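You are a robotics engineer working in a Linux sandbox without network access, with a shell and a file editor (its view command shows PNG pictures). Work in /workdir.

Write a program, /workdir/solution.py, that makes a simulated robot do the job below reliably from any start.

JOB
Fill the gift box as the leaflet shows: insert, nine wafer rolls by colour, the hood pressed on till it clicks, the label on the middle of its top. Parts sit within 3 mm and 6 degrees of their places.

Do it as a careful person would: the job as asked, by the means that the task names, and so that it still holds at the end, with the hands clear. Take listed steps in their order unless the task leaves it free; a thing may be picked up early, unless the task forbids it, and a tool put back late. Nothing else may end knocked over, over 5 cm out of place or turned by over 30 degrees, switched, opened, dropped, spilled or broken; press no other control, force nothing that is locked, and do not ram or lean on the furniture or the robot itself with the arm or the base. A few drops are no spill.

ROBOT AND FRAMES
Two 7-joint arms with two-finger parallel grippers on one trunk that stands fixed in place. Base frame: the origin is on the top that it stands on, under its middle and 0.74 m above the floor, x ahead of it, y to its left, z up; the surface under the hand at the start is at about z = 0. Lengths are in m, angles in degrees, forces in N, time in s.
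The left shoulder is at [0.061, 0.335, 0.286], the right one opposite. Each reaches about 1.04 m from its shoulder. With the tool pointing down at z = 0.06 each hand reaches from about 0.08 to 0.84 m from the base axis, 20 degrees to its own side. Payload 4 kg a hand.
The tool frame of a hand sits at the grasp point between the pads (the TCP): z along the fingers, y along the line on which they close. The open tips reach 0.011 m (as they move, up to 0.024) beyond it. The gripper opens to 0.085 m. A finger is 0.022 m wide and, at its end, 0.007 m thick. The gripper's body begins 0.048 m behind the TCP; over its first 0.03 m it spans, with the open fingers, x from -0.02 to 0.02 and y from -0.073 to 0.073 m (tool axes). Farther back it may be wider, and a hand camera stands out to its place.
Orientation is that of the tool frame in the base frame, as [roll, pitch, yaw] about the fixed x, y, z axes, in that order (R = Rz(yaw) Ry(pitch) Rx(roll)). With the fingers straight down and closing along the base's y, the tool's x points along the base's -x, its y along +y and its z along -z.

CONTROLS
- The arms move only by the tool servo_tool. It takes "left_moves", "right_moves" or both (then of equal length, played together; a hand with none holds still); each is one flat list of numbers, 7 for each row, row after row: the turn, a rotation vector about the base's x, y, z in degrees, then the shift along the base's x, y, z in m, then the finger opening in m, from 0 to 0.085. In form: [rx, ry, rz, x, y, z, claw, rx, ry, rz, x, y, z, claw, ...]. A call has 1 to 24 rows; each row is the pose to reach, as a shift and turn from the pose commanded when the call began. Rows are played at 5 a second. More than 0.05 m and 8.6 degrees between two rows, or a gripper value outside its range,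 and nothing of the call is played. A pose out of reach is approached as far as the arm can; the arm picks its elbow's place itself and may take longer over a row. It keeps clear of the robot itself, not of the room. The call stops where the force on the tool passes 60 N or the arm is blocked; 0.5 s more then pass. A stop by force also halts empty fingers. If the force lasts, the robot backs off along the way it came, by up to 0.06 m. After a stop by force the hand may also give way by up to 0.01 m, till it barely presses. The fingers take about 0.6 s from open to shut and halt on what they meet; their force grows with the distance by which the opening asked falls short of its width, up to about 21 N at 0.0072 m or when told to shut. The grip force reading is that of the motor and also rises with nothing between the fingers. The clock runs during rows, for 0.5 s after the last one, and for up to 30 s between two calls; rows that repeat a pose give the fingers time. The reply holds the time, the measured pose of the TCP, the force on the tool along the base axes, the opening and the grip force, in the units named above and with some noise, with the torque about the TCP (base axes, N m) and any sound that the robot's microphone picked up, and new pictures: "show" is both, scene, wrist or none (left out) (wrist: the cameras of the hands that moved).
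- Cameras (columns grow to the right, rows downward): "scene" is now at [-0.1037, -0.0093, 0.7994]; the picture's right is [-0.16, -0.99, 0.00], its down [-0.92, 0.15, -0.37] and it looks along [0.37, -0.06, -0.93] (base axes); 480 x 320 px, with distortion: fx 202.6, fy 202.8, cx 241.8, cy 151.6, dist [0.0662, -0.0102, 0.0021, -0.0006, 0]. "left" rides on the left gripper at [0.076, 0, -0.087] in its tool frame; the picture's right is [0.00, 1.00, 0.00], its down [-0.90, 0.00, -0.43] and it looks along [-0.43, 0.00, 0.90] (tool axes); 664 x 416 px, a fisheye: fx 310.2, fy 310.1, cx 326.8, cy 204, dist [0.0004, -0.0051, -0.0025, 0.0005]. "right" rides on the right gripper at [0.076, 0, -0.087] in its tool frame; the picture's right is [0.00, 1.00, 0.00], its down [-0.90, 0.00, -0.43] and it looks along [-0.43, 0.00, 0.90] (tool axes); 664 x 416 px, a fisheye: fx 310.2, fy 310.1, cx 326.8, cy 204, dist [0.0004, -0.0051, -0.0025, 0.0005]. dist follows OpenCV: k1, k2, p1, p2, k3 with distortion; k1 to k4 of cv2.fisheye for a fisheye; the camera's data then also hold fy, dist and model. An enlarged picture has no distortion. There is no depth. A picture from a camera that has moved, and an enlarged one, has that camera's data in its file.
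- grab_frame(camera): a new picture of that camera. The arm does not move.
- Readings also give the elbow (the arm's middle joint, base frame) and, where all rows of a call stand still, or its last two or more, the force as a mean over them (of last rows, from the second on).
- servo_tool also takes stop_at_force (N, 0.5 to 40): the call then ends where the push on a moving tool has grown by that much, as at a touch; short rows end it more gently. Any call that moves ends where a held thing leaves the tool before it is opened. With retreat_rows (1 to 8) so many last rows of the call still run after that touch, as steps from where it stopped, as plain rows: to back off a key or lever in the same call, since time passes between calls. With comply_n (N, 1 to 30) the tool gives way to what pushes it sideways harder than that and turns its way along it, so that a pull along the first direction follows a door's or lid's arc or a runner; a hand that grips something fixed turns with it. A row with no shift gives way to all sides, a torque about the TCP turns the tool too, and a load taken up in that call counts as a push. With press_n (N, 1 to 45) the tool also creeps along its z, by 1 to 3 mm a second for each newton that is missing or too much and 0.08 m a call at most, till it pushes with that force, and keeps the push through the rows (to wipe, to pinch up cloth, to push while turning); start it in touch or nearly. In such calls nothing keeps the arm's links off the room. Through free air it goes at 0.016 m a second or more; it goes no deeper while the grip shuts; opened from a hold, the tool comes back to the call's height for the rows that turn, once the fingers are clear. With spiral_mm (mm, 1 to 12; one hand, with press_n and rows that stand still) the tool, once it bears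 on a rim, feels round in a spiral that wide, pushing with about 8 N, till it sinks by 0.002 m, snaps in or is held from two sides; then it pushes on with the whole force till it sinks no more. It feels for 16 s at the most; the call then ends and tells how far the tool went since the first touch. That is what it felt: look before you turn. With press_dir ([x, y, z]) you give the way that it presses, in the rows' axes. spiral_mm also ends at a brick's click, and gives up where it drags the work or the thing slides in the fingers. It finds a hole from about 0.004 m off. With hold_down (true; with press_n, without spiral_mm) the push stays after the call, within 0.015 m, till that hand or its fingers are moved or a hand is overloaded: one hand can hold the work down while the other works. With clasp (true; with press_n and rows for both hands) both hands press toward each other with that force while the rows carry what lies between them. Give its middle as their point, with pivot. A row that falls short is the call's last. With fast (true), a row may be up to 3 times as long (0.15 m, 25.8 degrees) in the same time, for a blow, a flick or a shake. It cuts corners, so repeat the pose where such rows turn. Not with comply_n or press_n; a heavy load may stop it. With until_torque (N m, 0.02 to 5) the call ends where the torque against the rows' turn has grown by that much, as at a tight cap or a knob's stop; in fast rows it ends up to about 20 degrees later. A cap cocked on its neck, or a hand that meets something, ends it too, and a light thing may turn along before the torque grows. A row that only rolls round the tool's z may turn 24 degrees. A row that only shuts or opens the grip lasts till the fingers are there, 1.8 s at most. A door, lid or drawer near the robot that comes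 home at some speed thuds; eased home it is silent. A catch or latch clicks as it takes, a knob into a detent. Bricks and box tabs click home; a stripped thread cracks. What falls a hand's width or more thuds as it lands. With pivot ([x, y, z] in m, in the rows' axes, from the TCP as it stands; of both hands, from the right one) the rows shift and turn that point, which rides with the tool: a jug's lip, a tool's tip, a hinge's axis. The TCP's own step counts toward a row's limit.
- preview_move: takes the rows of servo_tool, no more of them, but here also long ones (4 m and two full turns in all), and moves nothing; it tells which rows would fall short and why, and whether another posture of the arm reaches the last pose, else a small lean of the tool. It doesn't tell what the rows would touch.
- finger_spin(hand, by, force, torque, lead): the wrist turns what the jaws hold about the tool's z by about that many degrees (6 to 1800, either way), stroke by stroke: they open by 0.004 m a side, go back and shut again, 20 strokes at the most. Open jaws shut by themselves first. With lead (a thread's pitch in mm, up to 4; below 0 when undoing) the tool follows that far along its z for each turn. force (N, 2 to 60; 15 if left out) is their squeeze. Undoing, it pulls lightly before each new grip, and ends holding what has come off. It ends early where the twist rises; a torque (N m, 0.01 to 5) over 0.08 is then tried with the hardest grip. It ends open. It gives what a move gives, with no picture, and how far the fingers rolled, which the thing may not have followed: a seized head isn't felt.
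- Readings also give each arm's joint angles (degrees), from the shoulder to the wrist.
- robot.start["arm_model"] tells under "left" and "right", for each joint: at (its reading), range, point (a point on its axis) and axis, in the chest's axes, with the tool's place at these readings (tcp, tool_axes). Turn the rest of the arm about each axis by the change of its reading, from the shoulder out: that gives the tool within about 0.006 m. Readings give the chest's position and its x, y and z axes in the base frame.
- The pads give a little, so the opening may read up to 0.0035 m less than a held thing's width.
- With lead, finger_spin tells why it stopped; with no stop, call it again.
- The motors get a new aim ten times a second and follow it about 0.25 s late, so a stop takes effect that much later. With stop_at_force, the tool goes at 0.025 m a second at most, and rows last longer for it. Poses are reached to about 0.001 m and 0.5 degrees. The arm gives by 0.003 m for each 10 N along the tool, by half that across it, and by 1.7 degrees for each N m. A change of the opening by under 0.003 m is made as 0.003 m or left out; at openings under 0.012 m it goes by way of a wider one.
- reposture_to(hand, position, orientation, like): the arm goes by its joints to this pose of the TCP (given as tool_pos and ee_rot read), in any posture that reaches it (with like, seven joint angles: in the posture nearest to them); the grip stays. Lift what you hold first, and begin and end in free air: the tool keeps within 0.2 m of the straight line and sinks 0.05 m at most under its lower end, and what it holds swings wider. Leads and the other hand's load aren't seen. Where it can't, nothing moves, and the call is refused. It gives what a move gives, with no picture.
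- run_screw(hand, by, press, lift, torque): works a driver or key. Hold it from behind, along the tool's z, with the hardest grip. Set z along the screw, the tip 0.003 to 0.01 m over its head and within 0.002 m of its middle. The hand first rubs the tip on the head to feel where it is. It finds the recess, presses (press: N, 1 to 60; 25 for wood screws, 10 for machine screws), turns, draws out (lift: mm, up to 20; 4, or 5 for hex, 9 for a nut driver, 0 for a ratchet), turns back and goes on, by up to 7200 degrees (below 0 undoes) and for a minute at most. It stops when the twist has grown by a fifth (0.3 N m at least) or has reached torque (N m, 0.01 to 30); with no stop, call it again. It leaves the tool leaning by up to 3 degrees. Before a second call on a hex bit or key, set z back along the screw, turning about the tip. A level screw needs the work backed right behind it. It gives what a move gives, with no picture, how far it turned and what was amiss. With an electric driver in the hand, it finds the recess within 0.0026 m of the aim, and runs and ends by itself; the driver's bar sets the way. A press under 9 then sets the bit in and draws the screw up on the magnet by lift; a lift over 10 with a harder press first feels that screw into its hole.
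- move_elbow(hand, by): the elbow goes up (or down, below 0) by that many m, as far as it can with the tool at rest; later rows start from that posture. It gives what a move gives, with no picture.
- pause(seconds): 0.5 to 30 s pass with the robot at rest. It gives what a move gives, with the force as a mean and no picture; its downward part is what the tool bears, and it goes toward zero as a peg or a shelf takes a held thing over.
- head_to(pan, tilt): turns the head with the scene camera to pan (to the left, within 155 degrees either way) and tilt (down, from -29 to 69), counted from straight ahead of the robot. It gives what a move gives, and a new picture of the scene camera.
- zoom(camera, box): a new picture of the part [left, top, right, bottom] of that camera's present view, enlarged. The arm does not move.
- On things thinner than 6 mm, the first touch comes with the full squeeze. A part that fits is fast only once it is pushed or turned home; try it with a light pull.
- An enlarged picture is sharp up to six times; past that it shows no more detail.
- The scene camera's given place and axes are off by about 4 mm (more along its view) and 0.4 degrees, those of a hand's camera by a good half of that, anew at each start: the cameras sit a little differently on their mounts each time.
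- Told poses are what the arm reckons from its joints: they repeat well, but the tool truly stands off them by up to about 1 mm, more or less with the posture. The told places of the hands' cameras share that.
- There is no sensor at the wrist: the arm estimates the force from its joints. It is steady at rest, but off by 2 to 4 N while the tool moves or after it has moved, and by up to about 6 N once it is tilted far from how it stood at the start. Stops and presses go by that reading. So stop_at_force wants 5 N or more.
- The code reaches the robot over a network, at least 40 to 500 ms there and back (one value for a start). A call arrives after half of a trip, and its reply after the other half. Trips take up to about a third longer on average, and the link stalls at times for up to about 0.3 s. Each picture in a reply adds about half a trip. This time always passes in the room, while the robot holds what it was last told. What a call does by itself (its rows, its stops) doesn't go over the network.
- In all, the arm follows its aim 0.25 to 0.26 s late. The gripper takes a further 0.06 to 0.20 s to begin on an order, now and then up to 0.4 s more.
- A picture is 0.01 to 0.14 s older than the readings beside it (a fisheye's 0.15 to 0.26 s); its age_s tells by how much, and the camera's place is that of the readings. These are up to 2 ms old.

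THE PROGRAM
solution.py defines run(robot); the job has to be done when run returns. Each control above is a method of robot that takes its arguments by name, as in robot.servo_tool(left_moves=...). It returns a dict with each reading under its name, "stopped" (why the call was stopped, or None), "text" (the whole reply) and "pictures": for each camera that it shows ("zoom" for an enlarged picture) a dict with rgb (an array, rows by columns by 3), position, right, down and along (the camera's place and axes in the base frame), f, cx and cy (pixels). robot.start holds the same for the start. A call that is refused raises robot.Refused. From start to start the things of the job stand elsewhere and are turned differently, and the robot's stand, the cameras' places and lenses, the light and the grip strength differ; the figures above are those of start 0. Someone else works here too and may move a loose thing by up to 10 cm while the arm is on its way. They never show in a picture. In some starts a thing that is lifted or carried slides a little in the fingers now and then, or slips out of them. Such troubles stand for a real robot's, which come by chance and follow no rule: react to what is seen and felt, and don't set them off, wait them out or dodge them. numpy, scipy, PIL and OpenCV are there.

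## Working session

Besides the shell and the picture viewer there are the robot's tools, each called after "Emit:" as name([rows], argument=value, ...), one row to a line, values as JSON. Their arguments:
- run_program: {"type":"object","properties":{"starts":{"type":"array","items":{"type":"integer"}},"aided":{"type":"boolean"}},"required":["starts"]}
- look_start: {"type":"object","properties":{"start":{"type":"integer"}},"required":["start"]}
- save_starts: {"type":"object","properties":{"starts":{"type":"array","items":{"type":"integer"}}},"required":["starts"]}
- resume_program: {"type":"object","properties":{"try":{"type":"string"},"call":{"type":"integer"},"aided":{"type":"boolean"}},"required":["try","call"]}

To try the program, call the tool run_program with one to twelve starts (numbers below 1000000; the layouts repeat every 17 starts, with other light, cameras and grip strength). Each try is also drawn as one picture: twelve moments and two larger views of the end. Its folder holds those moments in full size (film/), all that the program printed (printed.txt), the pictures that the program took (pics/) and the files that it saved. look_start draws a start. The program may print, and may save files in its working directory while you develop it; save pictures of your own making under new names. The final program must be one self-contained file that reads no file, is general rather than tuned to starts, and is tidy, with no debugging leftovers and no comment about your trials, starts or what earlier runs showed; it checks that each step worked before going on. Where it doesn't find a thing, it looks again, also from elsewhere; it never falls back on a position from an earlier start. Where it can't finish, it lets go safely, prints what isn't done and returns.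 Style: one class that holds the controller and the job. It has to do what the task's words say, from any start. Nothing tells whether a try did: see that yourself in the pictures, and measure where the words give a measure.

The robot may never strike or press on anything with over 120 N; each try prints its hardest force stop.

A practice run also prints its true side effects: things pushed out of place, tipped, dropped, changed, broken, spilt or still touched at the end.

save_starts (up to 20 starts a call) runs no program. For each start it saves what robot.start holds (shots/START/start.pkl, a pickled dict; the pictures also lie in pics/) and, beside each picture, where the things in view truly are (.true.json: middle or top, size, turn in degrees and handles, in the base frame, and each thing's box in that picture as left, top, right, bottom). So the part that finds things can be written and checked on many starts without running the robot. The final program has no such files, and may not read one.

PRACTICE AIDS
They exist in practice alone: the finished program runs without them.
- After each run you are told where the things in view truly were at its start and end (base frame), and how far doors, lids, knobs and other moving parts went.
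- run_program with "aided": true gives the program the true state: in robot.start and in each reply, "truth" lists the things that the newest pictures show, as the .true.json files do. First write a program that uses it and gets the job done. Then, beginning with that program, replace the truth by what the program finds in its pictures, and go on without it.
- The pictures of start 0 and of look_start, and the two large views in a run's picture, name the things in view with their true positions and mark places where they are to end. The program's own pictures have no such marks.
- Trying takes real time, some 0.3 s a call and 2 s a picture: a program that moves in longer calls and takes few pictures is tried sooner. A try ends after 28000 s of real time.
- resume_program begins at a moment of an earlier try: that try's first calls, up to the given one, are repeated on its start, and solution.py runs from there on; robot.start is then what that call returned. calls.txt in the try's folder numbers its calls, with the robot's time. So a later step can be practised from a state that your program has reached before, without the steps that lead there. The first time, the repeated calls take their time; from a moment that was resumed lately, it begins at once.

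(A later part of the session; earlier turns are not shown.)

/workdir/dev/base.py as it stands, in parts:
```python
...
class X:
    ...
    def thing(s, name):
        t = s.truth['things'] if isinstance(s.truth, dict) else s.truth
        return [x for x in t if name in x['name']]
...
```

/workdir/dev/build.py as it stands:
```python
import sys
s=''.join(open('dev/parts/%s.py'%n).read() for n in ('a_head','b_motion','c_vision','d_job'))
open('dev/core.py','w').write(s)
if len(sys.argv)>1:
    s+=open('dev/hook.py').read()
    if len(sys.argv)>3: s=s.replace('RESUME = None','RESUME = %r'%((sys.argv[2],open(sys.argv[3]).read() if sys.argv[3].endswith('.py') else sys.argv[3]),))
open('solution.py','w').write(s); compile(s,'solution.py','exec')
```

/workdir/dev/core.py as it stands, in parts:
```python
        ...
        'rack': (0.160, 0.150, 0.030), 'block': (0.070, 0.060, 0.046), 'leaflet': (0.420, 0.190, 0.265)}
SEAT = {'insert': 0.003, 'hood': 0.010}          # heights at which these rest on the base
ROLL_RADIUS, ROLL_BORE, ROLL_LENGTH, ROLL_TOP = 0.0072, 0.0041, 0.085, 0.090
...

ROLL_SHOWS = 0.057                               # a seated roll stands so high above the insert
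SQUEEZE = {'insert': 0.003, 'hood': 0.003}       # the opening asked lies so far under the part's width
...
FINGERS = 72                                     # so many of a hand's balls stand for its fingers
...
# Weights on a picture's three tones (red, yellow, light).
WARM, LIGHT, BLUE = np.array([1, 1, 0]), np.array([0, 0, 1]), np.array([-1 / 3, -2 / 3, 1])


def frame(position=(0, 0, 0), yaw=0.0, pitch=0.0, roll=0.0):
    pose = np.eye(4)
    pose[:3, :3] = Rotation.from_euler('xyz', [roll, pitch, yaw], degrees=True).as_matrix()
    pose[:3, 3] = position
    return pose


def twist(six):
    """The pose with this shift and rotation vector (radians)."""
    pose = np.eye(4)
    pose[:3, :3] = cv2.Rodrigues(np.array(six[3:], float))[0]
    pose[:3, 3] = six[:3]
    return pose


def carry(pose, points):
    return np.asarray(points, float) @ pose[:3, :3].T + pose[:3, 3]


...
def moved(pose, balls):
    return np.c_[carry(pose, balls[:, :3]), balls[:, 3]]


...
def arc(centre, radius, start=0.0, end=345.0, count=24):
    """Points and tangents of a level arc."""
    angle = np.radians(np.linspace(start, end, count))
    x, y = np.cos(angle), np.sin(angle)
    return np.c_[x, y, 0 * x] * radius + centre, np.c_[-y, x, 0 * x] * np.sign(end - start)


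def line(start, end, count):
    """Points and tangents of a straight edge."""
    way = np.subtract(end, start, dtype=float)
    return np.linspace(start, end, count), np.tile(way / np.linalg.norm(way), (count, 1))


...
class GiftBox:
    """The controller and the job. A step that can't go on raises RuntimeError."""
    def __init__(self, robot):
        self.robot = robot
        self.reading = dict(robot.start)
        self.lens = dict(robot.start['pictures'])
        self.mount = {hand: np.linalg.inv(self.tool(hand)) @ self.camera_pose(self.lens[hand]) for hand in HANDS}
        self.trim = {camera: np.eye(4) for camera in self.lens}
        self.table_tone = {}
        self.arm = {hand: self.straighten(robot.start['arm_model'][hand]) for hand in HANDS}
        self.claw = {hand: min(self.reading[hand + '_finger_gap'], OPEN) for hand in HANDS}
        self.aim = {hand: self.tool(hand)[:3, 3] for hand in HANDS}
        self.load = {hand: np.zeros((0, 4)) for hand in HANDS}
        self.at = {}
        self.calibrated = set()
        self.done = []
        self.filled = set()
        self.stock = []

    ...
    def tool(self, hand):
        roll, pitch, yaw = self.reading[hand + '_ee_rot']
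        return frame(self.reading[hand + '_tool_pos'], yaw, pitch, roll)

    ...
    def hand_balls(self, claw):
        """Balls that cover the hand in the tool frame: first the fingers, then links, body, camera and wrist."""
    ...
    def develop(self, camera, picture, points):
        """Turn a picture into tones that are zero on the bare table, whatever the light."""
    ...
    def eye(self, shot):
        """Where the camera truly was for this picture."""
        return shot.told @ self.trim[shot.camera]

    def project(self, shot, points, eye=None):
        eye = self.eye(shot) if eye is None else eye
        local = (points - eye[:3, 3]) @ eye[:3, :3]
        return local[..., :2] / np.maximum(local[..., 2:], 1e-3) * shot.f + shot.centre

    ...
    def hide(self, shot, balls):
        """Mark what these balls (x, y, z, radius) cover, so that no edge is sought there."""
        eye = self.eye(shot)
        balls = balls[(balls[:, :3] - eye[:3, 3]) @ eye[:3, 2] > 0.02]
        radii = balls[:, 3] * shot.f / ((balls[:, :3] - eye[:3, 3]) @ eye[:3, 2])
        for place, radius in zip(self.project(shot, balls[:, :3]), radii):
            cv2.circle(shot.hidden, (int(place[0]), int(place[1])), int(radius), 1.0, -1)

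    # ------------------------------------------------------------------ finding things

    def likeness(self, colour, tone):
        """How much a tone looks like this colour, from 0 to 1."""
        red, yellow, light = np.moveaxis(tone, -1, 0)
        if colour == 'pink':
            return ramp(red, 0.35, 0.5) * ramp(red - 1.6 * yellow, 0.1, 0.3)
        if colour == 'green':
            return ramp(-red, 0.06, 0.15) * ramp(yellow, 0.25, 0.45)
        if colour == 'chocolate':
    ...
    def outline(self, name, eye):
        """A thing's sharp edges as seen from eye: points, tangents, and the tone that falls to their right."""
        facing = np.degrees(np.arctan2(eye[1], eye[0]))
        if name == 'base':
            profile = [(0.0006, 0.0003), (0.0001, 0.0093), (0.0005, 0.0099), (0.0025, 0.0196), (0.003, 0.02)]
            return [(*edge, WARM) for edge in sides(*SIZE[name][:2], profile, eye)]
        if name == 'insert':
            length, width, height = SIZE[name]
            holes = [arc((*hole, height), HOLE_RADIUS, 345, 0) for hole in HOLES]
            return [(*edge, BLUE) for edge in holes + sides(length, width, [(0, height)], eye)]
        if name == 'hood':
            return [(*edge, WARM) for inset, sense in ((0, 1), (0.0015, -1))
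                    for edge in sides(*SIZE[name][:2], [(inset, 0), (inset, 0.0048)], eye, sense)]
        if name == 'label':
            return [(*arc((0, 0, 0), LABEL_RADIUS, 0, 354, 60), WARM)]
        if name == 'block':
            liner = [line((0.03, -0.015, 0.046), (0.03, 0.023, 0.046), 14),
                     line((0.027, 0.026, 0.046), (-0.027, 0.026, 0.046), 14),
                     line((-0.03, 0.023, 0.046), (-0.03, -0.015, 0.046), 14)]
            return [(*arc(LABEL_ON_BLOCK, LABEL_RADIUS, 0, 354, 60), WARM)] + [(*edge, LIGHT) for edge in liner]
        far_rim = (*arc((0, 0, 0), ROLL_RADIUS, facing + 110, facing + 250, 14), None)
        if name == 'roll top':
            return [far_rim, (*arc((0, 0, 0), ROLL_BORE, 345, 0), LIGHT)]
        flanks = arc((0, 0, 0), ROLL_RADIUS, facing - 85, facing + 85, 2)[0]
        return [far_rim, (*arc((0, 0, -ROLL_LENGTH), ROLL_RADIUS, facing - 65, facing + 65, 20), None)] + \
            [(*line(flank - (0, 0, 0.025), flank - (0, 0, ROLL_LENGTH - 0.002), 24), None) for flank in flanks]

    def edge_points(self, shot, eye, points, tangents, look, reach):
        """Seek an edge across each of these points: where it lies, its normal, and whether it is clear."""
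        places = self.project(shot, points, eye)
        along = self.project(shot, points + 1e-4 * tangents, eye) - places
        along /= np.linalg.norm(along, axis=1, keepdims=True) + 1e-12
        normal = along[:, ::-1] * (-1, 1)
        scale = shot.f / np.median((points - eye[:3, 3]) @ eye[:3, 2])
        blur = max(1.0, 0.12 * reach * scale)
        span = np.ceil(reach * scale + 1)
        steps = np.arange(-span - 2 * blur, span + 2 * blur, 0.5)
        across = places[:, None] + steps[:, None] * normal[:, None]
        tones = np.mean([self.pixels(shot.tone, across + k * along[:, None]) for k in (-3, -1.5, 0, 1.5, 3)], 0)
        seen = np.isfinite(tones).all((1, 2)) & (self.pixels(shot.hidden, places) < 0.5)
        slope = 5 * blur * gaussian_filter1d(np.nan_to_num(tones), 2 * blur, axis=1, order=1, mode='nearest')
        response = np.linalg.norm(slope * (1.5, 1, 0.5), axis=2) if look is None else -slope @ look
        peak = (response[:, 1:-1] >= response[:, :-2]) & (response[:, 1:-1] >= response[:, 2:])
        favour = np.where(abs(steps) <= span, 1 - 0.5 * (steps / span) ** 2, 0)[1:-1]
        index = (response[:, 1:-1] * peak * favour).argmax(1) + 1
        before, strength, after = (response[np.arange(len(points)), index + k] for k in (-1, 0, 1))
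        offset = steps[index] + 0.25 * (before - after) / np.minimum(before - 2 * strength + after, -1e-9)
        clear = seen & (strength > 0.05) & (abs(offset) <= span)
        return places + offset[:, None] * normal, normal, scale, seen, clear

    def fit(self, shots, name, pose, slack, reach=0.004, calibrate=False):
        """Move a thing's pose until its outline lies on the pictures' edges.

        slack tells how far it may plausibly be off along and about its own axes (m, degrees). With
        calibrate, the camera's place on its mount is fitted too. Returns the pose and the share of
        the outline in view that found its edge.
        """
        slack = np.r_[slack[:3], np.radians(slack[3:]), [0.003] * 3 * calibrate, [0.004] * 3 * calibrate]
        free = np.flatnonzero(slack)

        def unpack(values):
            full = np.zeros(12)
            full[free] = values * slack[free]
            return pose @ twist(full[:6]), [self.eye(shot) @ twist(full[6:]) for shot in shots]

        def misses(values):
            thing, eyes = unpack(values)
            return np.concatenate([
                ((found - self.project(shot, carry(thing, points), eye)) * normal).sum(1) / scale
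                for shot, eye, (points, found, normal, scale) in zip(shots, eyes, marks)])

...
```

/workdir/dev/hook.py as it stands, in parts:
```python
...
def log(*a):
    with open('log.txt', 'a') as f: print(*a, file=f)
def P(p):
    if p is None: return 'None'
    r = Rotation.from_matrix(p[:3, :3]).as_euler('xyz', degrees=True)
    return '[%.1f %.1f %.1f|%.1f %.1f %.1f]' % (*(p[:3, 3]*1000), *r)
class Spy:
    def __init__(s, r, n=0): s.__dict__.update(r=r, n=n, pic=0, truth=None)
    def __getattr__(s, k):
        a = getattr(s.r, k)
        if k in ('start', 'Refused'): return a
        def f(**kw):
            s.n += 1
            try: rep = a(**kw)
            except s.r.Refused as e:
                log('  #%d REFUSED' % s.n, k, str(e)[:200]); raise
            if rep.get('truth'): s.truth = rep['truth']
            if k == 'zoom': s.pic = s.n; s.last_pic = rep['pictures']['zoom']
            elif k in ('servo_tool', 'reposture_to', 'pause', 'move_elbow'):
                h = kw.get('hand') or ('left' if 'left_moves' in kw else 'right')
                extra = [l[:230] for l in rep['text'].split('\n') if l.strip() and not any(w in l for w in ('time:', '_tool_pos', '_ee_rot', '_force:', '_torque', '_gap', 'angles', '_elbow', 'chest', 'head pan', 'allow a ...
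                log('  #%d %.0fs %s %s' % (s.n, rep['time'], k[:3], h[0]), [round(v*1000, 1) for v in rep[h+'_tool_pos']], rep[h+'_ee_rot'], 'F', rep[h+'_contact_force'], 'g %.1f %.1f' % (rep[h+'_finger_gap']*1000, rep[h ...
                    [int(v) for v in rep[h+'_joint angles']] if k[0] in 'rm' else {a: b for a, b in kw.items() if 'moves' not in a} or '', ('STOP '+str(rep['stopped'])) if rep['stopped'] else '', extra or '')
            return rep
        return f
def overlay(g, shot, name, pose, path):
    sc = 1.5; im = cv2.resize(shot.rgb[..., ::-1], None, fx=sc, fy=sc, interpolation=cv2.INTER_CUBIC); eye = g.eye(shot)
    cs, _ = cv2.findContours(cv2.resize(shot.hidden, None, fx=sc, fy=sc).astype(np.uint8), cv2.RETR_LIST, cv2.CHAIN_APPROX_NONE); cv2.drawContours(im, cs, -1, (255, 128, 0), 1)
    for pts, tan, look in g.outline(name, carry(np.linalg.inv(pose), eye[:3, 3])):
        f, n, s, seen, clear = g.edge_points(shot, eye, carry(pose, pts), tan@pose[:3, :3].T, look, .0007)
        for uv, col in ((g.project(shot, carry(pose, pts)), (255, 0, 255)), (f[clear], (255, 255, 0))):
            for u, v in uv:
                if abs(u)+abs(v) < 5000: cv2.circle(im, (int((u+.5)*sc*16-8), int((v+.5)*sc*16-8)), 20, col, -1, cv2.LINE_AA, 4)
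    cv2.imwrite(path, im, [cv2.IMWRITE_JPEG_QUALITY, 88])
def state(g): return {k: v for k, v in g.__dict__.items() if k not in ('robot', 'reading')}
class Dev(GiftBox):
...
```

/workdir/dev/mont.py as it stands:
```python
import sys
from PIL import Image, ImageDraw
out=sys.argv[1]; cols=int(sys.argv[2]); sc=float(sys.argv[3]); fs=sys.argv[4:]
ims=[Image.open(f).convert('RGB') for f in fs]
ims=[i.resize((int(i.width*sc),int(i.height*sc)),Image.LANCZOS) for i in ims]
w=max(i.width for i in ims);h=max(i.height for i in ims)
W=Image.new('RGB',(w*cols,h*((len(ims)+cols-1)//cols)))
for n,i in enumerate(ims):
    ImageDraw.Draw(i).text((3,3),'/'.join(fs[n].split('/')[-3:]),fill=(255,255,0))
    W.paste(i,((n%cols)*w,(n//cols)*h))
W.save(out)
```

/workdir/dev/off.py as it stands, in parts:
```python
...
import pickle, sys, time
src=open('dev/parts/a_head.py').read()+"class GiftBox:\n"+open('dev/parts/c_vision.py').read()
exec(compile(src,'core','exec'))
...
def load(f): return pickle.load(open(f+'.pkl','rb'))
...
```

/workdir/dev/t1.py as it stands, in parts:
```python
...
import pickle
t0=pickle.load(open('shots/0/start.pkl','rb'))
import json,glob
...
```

View /tmp/m.png

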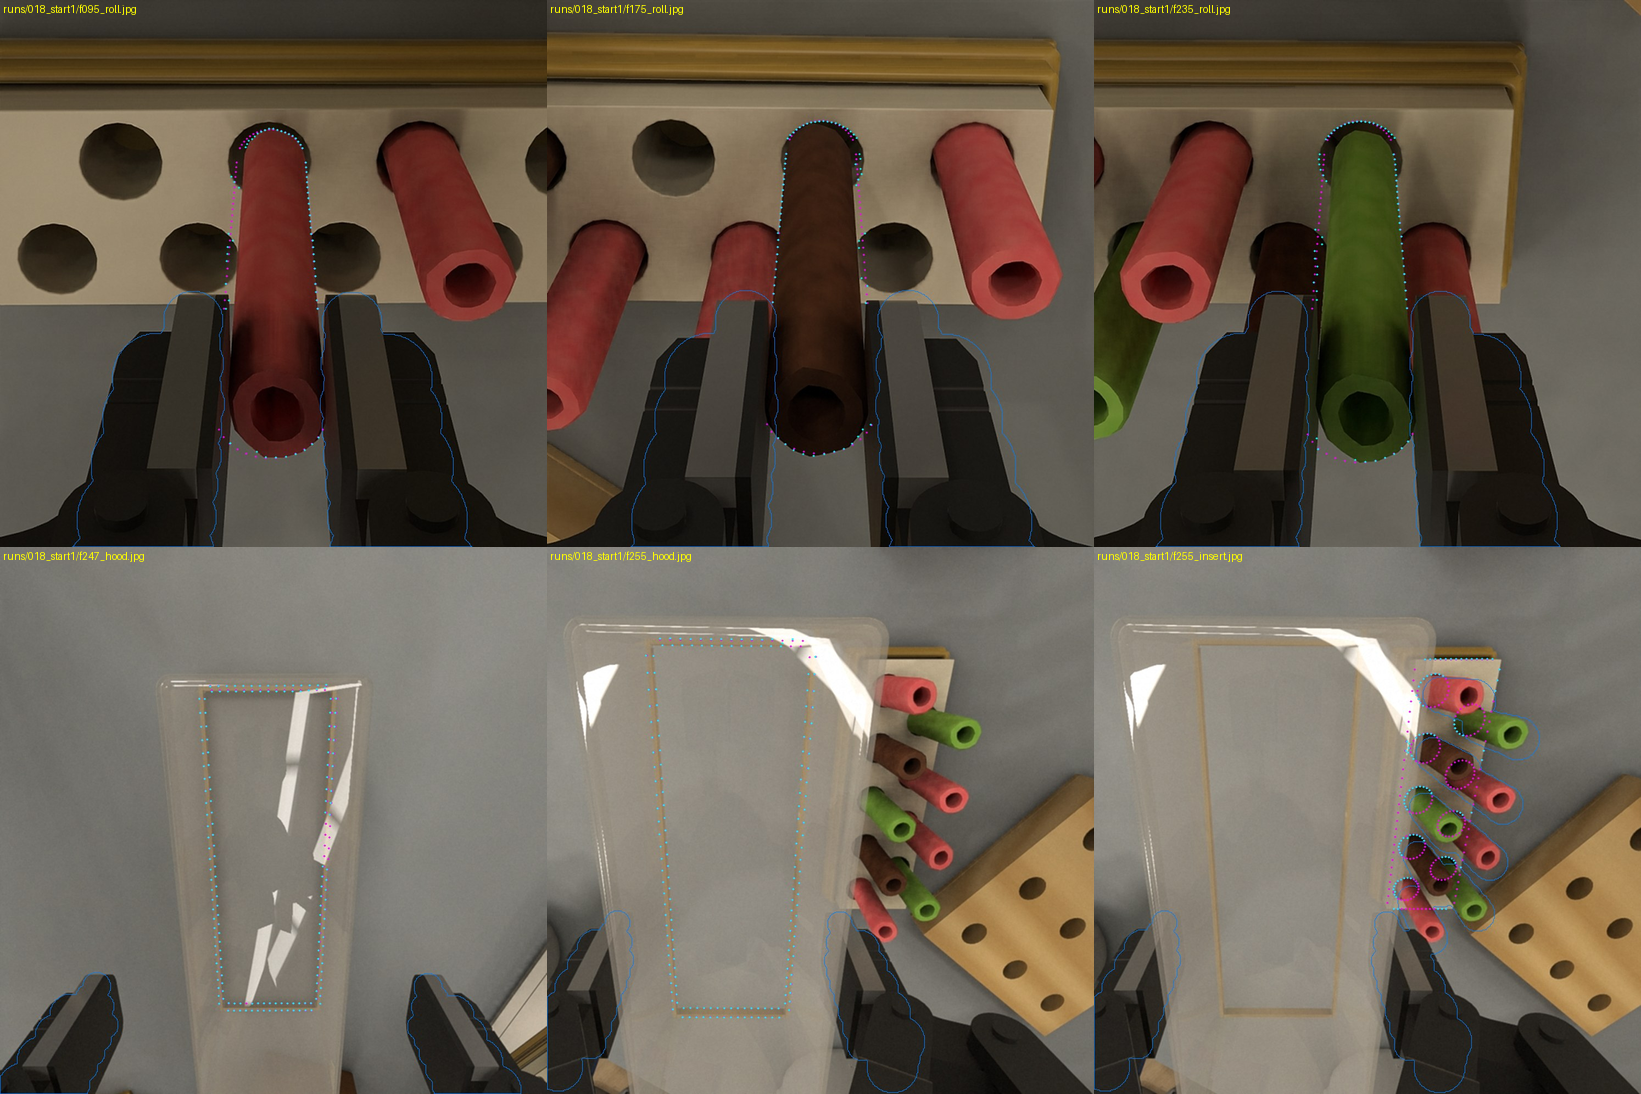

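View /tmp/m2.png

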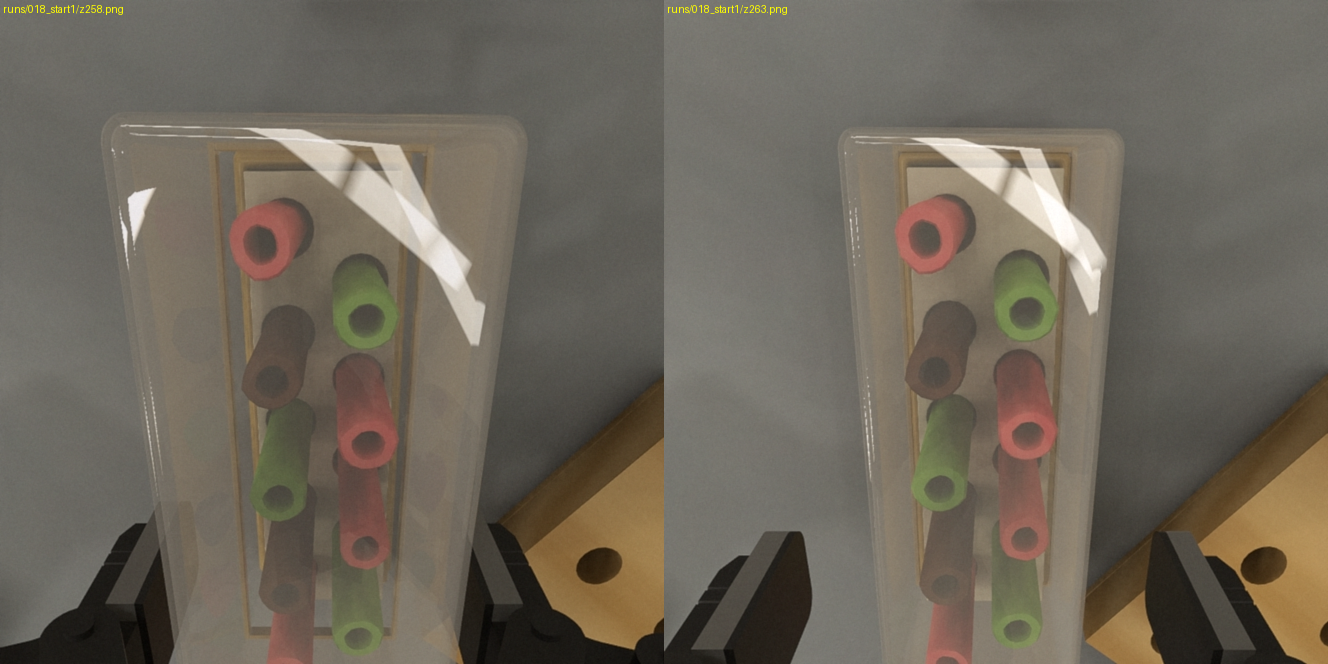

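```bash
cd /workdir
for r in 009_start0 012_start0; do echo == $r; awk '/^def run/{f=1} f' runs/$r/solution.py | cut -c1-220; done; ls runs/009_start0 runs/012_start0 | head -70
```

```text
== 009_start0
def run(robot):
    x = X(robot)
    H = np.array([0.309, 0.214, 0.086])
    x.cmd['right'][2] = 0.0
    p0, R = x.cmd['right'][:2]
    off = np.array([0.378, 0.118, 0.099])-p0
    x.move('left', x.cmd['left'][0]+[0.0, 0.10, 0.08])
    p, Rl = lookpose(H, -60, 45, 0.24)
    x.move('left', p+[0,0,0.02], Rl); x.st('left')
    x.move('right', p0+[0, 0, 0.03])
    def shot(tag):
        x.aim('left', H, 60, tag+'_l'); log(tag, [t for t in x.seen if t['name'] == 'gift label'])
        x.aim('right', H, 80, tag+'_r')
    x.move('right', H-off+[0, 0, 0.03]); x.st('right')
    x.move('right', H-off+[0, 0, 0.009], step=0.005); x.st('right'); shot('a')
    x.move('right', H-off+[0, 0, 0.003], step=0.002); x.st('right'); shot('b')
    x.move('right', g=0.008, hold=4); x.st('right'); shot('c')
    h = R.as_matrix()[:, 2]*[1, 1, 0]
    x.move('right', x.cmd['right'][0]-0.015*h, step=0.002); x.st('right'); shot('d')
    x.move('right', x.cmd['right'][0]-0.03*h, step=0.004); x.st('right'); shot('e')
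== 012_start0
def run(robot):
    x = X(robot)
    H = np.array([0.309, 0.214, 0.086])
    x.cmd['right'][2] = 0.0
    p0, R = x.cmd['right'][:2]
    def shot(tag):
        x.aim('right', H, 80, tag+'_r'); log(tag, [(t['centre'], t['yaw'], t['tilt'], t['foot_top_z']) for t in x.seen if t['name'] in ('gift label', 'clear hood')])
    h = R.as_matrix()[:, 2]*[1, 1, 0]; h /= np.linalg.norm(h)
    x.move('right', [0.2824, 0.1922, 0.1095], step=0.002); x.st('right')
    Rl = down(36+180, -5); zl = Rl.as_matrix()[:, 2]
    spot = H+0.021*h
    x.move('left', x.cmd['left'][0]+[0.05, 0, 0], g=0)
    x.move('left', spot-0.024*zl+[0, 0, 0.06], Rl); x.st('left')
    x.move('left', spot-0.024*zl+[0, 0, 0.006], step=0.01); x.st('left'); shot('a')
    x.move('left', hold=9, press_n=7, hold_down=True, press_dir=[0,0,-1]); x.st('left'); x.st('right'); shot('b')
    up = R.as_matrix()[:, 1]; up = up*np.sign(up[2])
    x.move('right', x.cmd['right'][0]+0.003*up, g=0.008, hold=4); x.st('right')
    x.move('right', x.cmd['right'][0]-0.012*h, step=0.002); x.st('right'); x.st('left'); shot('c')
    x.move('right', x.cmd['right'][0]-0.022*h+[0,0,0.003], step=0.004); x.st('right'); shot('d')
    x.cmd['left'][0] = np.array(x.last['left_tool_pos'])
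    x.move('left', x.cmd['left'][0]+[0,0,0.03], step=0.004); x.st('left'); shot('e')
runs/009_start0:
a_l.pkl
a_l.png
a_r.pkl
a_r.png
b_l.pkl
b_l.png
b_r.pkl
b_r.png
c_l.pkl
c_l.png
c_r.pkl
c_r.png
calls.txt
d_l.pkl
d_l.png
d_r.pkl
d_r.png
e_l.pkl
e_l.png
e_r.pkl
e_r.png
film
film.png
log.txt
pics
printed.txt
solution.py

runs/012_start0:
a_r.pkl
a_r.png
b_r.pkl
b_r.png
c_r.pkl
c_r.png
calls.txt
d_r.pkl
d_r.png
e_r.pkl
e_r.png
film
film.png
log.txt
pics
printed.txt
solution.py
```

```bash
cd /workdir && awk '/^def run/{f=1} f' runs/008_start0/solution.py | cut -c1-200 | head -40; cut -c1-200 runs/012_start0/log.txt; cut -c1-160 runs/008_start0/log.txt | head -20; python dev/mont.py /tmp/m.png 4 0.5 runs/009_start0/a_l.png runs/009_start0/b_l.png runs/009_start0/c_l.png runs/009_start0/a_r.png runs/012_start0/a_r.png runs/012_start0/b_r.png runs/012_start0/c_r.png runs/012_start0/e_r.png
```

```text
def run(robot):
    x = X(robot)
    l = x.thing('gift label')[0]; c = np.array(l['centre']); b = np.array(x.thing('label block')[0]['centre'])
    n = np.radians(l['yaw']+90); N = np.array([np.cos(n), np.sin(n), 0]); T = np.array([-N[1], N[0], 0])
    x.go('left', *lookpose(c, -55, 42, 0.26))
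    phi = 50
    R = side(np.degrees(n)+phi, 24, 1); z = R.as_matrix()[:, 2]
    log(x.kin['right'].ik(c, R.as_matrix()), x.kin['right'].ik(c, side(np.degrees(n)+phi, 24, -1).as_matrix()))
    R = side(np.degrees(n)+phi, 24, -1)
    tip = c-N*0.0165+T*0.002+[0, 0, 0.0]
    p = tip-0.024*z
    x.go('right', p-0.04*z*[1,1,0]+[0, 0, 0.15], R)
    x.move('right', p-0.04*z*[1,1,0], g=0.025, step=0.02, stop_at_force=8); x.st('right', 'pre')
    x.move('right', p, step=0.01, stop_at_force=8); x.st('right', 'in')
    def shot(tag, P):
        x.aim('left', P, 60, tag+'_l'); log(tag, [t for t in x.seen if t['name'] == 'gift label'])
        x.aim('right', P, 80, tag+'_r')
    shot('a', c)
    x.move('right', g=0.0, hold=4); x.st('right', 'shut')
    shot('b', c)
    x.move('right', p+[0, 0, 0.01], step=0.003); x.st('right', 'up')
    shot('c', c)
    x.move('right', p+[0, 0, 0.03], step=0.003); x.st('right', 'up')
    shot('d', c+[0, 0, 0.02])
    x.move('right', p+[0, 0, 0.06], step=0.005); x.st('right', 'up')
    shot('e', c+[0, 0, 0.05])
 47.9 [0.2827, 0.1922, 0.1105] [-114.0, 0.0, -54.1] F [-1.9, 1.2, 2.1] T [-0.16, 0.39, -0.28] gap 0.0003 13.7 []
 51.8 [0.3274, 0.2276, 0.1692] [179.8, 5.1, 35.9] F [-1.1, 0.3, 1.4] T [-0.12, -0.18, -0.08] gap 0.0 17.0 []
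 53.6 [0.327, 0.2276, 0.1155] [179.8, 5.1, 36.1] F [-1.6, -0.9, 0.8] T [0.04, -0.24, 0.06] gap 0.0 17.1 []
a [([0.309, 0.214, 0.095], -93.0, 24, [0.085, 0.104]), ([0.309, 0.214, 0.043], -93.0, 0, [0.0, 0.086])]
 56.8 [0.3274, 0.2272, 0.1104] [179.6, 5.1, 36.1] F [-1.8, -0.1, 6.9] T [0.1, -0.4, 0.23] gap 0.0 10.5 ['left_still pressing with: 7']
 56.8 [0.283, 0.192, 0.1094] [-114.2, 0.0, -54.1] F [-2.1, 1.9, -0.6] T [-0.25, 0.5, -0.38] gap 0.0007 13.7 ['left_still pressing with: 7']
b [([0.309, 0.214, 0.095], -91.0, 28, [0.086, 0.103]), ([0.309, 0.214, 0.043], -93.0, 0, [0.0, 0.086])]
 58.9 [0.2838, 0.1927, 0.1131] [-114.2, 0.0, -54.1] F [-2.8, -0.3, -0.4] T [0.14, 0.11, -0.38] gap 0.0082 0.0 ['left_still pressing with: 7']
 60.8 [0.2736, 0.1859, 0.1126] [-114.2, 0.0, -54.1] F [-0.5, 1.0, 0.5] T [0.03, 0.24, -0.39] gap 0.0082 0.1 ['left_still pressing with: 7']
 60.8 [0.3275, 0.2272, 0.1103] [179.6, 5.0, 36.1] F [-2.4, -0.1, 7.2] T [0.17, -0.44, 0.04] gap 0.0 11.2 ['left_still pressing with: 7']
c [([0.307, 0.214, 0.086], -100.0, 0, [0.086, 0.087]), ([0.31, 0.214, 0.043], -93.0, 0, [0.0, 0.086])]
 63.1 [0.2559, 0.1726, 0.1155] [-114.2, 0.1, -54.1] F [-2.0, 0.8, -0.5] T [0.22, 0.07, -0.56] gap 0.0082 0.1 ['left_still pressing with: 7']
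d [([0.307, 0.214, 0.086], -100.0, 0, [0.086, 0.087]), ([0.31, 0.214, 0.043], -93.0, 0, [0.0, 0.086])]
 65.8 [0.3269, 0.2272, 0.1375] [179.7, 5.1, 36.1] F [-1.0, -0.8, 0.0] T [0.13, -0.14, -0.16] gap 0.0 17.0 []
e [([0.307, 0.214, 0.086], -100.0, 0, [0.086, 0.087]), ([0.309, 0.214, 0.043], -93.0, 0, [0.0, 0.086])]
go left [0.3335 0.1766 0.1685] like [  15.1    3.3    0.   139.7  -37.1   23.9 -107.6] got [17.9, 3.3, 3.1, 139.5, -37.1, 24.4, -107.3] [0.3341, 0.1767, 0.1689]
[array([ 69.91127852,  63.73775789,   0.        , 133.61280158,
       -31.10304421, -80.67555969,  80.29702424]), array([ 69.91127852,  63.73775789,   0.        , 133.61280158,
       148.89695579,  80.67555969, -99.70297576])] [array([ 69.91127852,  63.73775789,   0.        , 133.61280158,
       -31.09368485, -80.6627801 , -99.70449324]), array([ 69.91127852,  63.73775789,   0.        , 133.61280158,
       148.90631515,  80.6627801 ,  80.29550676])]
go right [0.3222 0.0746 0.2058] like [ 81.7  31.3   0.  144.7 -47.1 -63.2 -86.8] got [81.9, 31.5, 0.1, 144.7, -47.1, -63.4, -87.1] [0.3221, 0.0748, 0.2056] [-11
pre 27.3 [0.3226, 0.0746, 0.0557] [-113.9, 0.0, -54.1] F [-2.9, 0.5, 1.6] T [-0.13, 0.19, -0.2] gap 0.0248 0.1 None []
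in 29.4 [0.3523, 0.0956, 0.0559] [-114.0, 0.0, -54.1] F [-4.8, -0.3, 0.0] T [-0.04, -0.09, -0.29] gap 0.0252 0.6 None []
a [{'name': 'gift label', 'centre': [0.376, 0.118, 0.046], 'size': [0.048, 0.048, 0.0], 'yaw': -92.0, 'tilt': 0, 'foot_top_z': [0.046, 0.047]}]
shut 32.5 [0.3517, 0.0964, 0.0576] [-113.6, 0.1, -54.1] F [-2.8, -1.8, 2.2] T [0.31, -0.17, -0.17] gap 0.002 15.0 None ['left_mean force: [-0.9, -1.1, 1.26]', '
b [{'name': 'gift label', 'centre': [0.38, 0.12, 0.048], 'size': [0.048, 0.048, 0.0], 'yaw': -92.0, 'tilt': 0, 'foot_top_z': [0.044, 0.052]}]
up 34.9 [0.3518, 0.096, 0.0661] [-113.9, 0.0, -54.1] F [-2.2, 1.1, -0.2] T [0.12, -0.17, -0.51] gap 0.0003 13.8 None []
c [{'name': 'gift label', 'centre': [0.379, 0.119, 0.053], 'size': [0.048, 0.048, 0.0], 'yaw': -90.0, 'tilt': 22, 'foot_top_z': [0.046, 0.06]}]
up 37.9 [0.3515, 0.096, 0.0859] [-114.0, 0.0, -54.1] F [-2.2, 0.6, -1.0] T [0.17, 0.02, -0.64] gap 0.0003 14.2 None []
d [{'name': 'gift label', 'centre': [0.378, 0.118, 0.069], 'size': [0.048, 0.048, 0.0], 'yaw': -90.0, 'tilt': 24, 'foot_top_z': [0.059, 0.079]}]
up 40.7 [0.3516, 0.0957, 0.1157] [-114.0, 0.0, -54.1] F [-2.0, 1.3, -0.2] T [-0.05, 0.16, -0.64] gap 0.0003 13.7 None []
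e [{'name': 'gift label', 'centre': [0.378, 0.118, 0.099], 'size': [0.048, 0.048, 0.0], 'yaw': -91.0, 'tilt': 24, 'foot_top_z': [0.089, 0.109]}]
```

View /tmp/m.png

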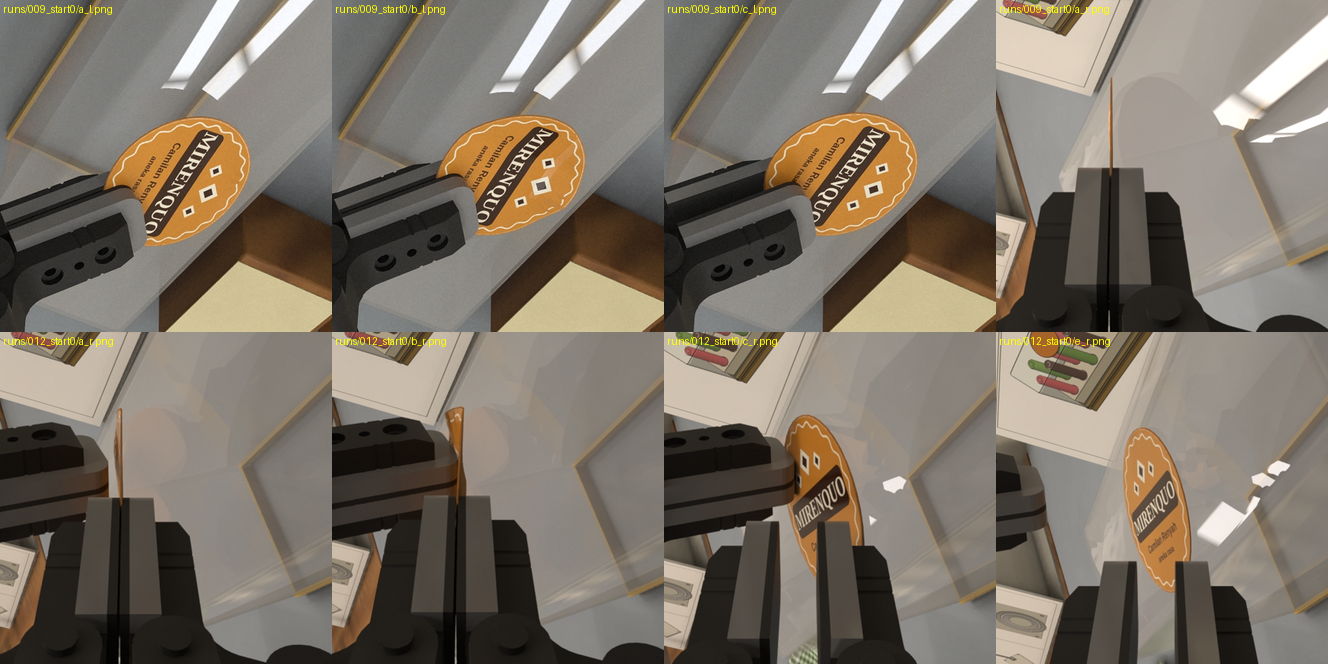

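```bash
cd /workdir && python - <<'E'
p='dev/parts/a_head.py'; s=open(p).read()
s=s.replace("""np.array([-1 / 3, -2 / 3, 1])
""","""np.array([-1 / 3, -2 / 3, 1])
HUE = {'pink': np.array([1, -0.3, 0]), 'chocolate': np.array([1.3, 0.3, 0]), 'green': np.array([-0.7, 0.7, 0])}
""")
s=s.replace("SEAT = {'insert': 0.003,","SEAT = {'insert': 0.004,").replace("ROLL_SHOWS = 0.057 ","ROLL_SHOWS = 0.0555")
open(p,'w').write(s)
p='dev/parts/c_vision.py'; s=open(p).read()
old=s[s.index("        far_rim = (*arc("):s.index("    def edge_points")]
new='''        far_rim = arc((0, 0, 0), ROLL_RADIUS, facing + 110, facing + 250, 14)
        if name == 'roll top':
            return [(*far_rim, None), (*arc((0, 0, 0), ROLL_BORE, 345, 0), LIGHT)]
        left, right = arc((0, 0, 0), ROLL_RADIUS, facing - 85, facing + 85, 2)[0]
        high, low = (0, 0, 0.025), (0, 0, ROLL_LENGTH - 0.002)
        foot = arc((0, 0, -ROLL_LENGTH), ROLL_RADIUS, facing - 65, facing + 65, 20)
        return [(*edge, HUE[name]) for edge in
                (far_rim, line(left - high, left - low, 24), foot, line(right - low, right - high, 24))]

'''
s=s.replace(old,new)
s=s.replace("""        slack tells how far it may plausibly be off along and about its own axes (m, degrees). With
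        calibrate, the camera's place on its mount is fitted too. Returns the pose and the share of
        the outline in view that found its edge.
        \"\"\"
        slack = np.r_[slack[:3], np.radians(slack[3:]), [0.003] * 3 * calibrate, [0.004] * 3 * calibrate]
""","""        slack tells how far it may plausibly be off along and about its own axes (m, degrees). With
        calibrate, the camera's place on its mount is fitted too; so is the width of a gripped roll.
        Returns the pose and the share of the outline in view that found its edge.
        \"\"\"
        slack = np.r_[slack[:3], np.radians(slack[3:]), np.repeat((0.003, 0.004), 3) * calibrate, 0.1 * (name in HUE)]
""")
s=s.replace("""            full = np.zeros(12)
            full[free] = values * slack[free]
            return pose @ twist(full[:6]), [self.eye(shot) @ twist(full[6:]) for shot in shots]
""","""            full = np.zeros(13)
            full[free] = values * slack[free]
            squashed = pose @ twist(full[:6]) * (1, 1 + full[12], 1, 1)
            return squashed, [self.eye(shot) @ twist(full[6:12]) for shot in shots]
""")
s=s.replace("""        thing, eyes = unpack(values)
        share =""","""        thing, eyes = unpack(values)
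        thing[:3, 1] /= np.linalg.norm(thing[:3, 1])
        share =""")
s=s.replace("""    # ------------------------------------------------------------------ finding things
""","""    def hide_solid(self, shot, corners):
        \"\"\"Mark what the solid between these corners covers.\"\"\"
        places = np.clip(self.project(shot, corners), -20000, 20000).astype(np.int32)
        cv2.fillConvexPoly(shot.hidden, cv2.convexHull(places), 1.0)

    # ------------------------------------------------------------------ finding things
""")
open(p,'w').write(s)
E
python dev/build.py
cat > dev/rp.py <<'E'
"""replay harness: rebuild a shot + controller state from a run's zNNN.pkl"""
import pickle, sys, time, re, glob
exec(open('dev/core.py').read())
_h=open('dev/hook.py').read(); exec(_h[_h.index('def P(p)'):_h.index('class Spy')]); exec(_h[_h.index('def overlay'):_h.index('def state')])
np.set_printoptions(precision=3, suppress=True, linewidth=190)
class R:
    class Refused(Exception): pass
def shot_of(run,n):
    d=pickle.load(open('%s/z%03d.pkl'%(run,n),'rb')); r=R(); r.start=pickle.load(open('shots/0/start.pkl','rb')); g=GiftBox(r)
    g.reading.update(d['reading']); g.trim=d['trim']; g.table_tone=d['tone']; g.at=d['at']; g.filled=d['filled']; g.mount=d['mount']; g.truth=d['truth']
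    for k in ('done','stock','claw','load'):
        if k in d: setattr(g,k,d[k])
    pic=dict(d['pic'],rgb=cv2.imread('%s/z%03d.png'%(run,n))[...,::-1].copy()); c=d['camera']
    s=g.develop(c,pic,None); s.rgb=pic['rgb']
    if c!='scene': g.hide(s,moved(g.tool(c),g.hand_balls(g.reading[c+'_finger_gap'])[:FINGERS]))
    return g,s
def parse(t):
    v=[float(x) for x in re.findall(r'-?\d+\.?\d*',t)]; return frame(np.array(v[:3])/1000,v[5],v[4],v[3])
def fits(run,name):
    for l in open(run+'/log.txt'):
        m=re.match(r'  z(\d+) fit (%s) ([\d.]+) (\[.*?\]) d (\[.*?\])'%name,l)
        if m: yield int(m[1]),m[2],float(m[3]),parse(m[4]),parse(m[4])@np.linalg.inv(parse(m[5]))
E
cat > /tmp/t.py <<'E'
exec(open('dev/rp.py').read())
run='runs/018_start1'; cols=['pink']*8+['chocolate']*4+['green']*6; prev=None
for k,((n,_,sh,res,guess),c) in enumerate(zip(fits(run,'roll'),cols)):
    g,s=shot_of(run,n)
    if k%2==0: inside=np.linalg.inv(g.tool('right'))@guess
    guess=g.tool('right')@inside
    p,share=g.fit([s],c,guess,(0.0005, 0.001, 0.002, 1, 3, 0), 0.003)
    d=np.linalg.inv(guess)@p
    print(n,c,'%.2f -> %.2f'%(sh,share),P(d),'foot',(carry(d,(0,0,-.085))-(0,0,-.085))*1000)
    overlay(g,s,c,p,'/tmp/o%d.jpg'%n)
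E
python /tmp/t.py; python dev/mont.py /tmp/m.png 3 0.5 /tmp/o95.jpg /tmp/o175.jpg /tmp/o235.jpg /tmp/o113.jpg /tmp/o173.jpg /tmp/o213.jpg
```

```text
73 pink 0.98 -> 1.00 [-0.1 0.2 -1.4|0.0 -0.7 -0.0] foot [ 0.935  0.282 -1.423]
75 pink 0.95 -> 0.99 [-0.1 0.5 -1.3|0.1 -0.5 -0.0] foot [ 0.705  0.607 -1.254]
93 pink 0.61 -> 0.95 [0.0 0.6 0.1|-0.1 -0.5 0.0] foot [0.803 0.483 0.14 ]
95 pink 0.66 -> 0.98 [0.0 0.6 -0.3|-0.2 -0.2 0.0] foot [ 0.389  0.365 -0.345]
113 pink 0.97 -> 0.97 [-0.2 -1.5 -2.5|-0.1 -0.9 0.0] foot [ 1.182 -1.629 -2.502]
115 pink 0.99 -> 0.97 [-0.1 -1.6 -2.6|-0.0 -0.8 0.0] foot [ 0.999 -1.71  -2.595]
133 pink 0.92 -> 0.90 [-0.0 -1.9 -0.6|-0.0 -0.6 0.0] foot [ 0.791 -1.954 -0.559]
135 pink 0.97 -> 0.90 [-0.0 -1.8 -0.7|0.0 -0.4 -0.0] foot [ 0.611 -1.763 -0.674]
153 chocolate 0.65 -> 0.79 [-0.1 -1.3 -0.7|0.7 -0.4 -0.0] foot [ 0.48  -0.306 -0.704]
155 chocolate 0.68 -> 0.79 [-0.1 -1.3 -0.8|0.7 0.8 0.0] foot [-1.199 -0.182 -0.816]
173 chocolate 0.56 -> 0.79 [-0.1 -1.4 -1.3|0.4 -0.4 -0.0] foot [ 0.443 -0.844 -1.301]
175 chocolate 0.64 -> 0.84 [-0.1 -1.6 -1.3|0.4 0.0 0.0] foot [-0.093 -1.056 -1.332]
193 green 0.72 -> 0.96 [-0.0 0.6 0.7|-0.4 -0.8 0.0] foot [1.116 0.099 0.662]
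195 green 0.71 -> 0.95 [-0.0 0.9 0.2|-0.3 -0.4 0.0] foot [0.532 0.53  0.196]
213 green 0.66 -> 0.94 [-0.1 -1.5 -0.9|0.7 -0.5 -0.0] foot [ 0.581 -0.442 -0.875]
215 green 0.74 -> 1.00 [-0.1 -1.4 -0.8|0.8 -0.3 -0.0] foot [ 0.309 -0.191 -0.811]
233 green 0.69 -> 0.94 [-0.0 0.5 -0.2|-0.1 -0.7 0.0] foot [ 1.058  0.289 -0.183]
235 green 0.66 -> 0.94 [0.0 0.8 0.1|-0.1 -0.5 0.0] foot [0.814 0.686 0.111]
```

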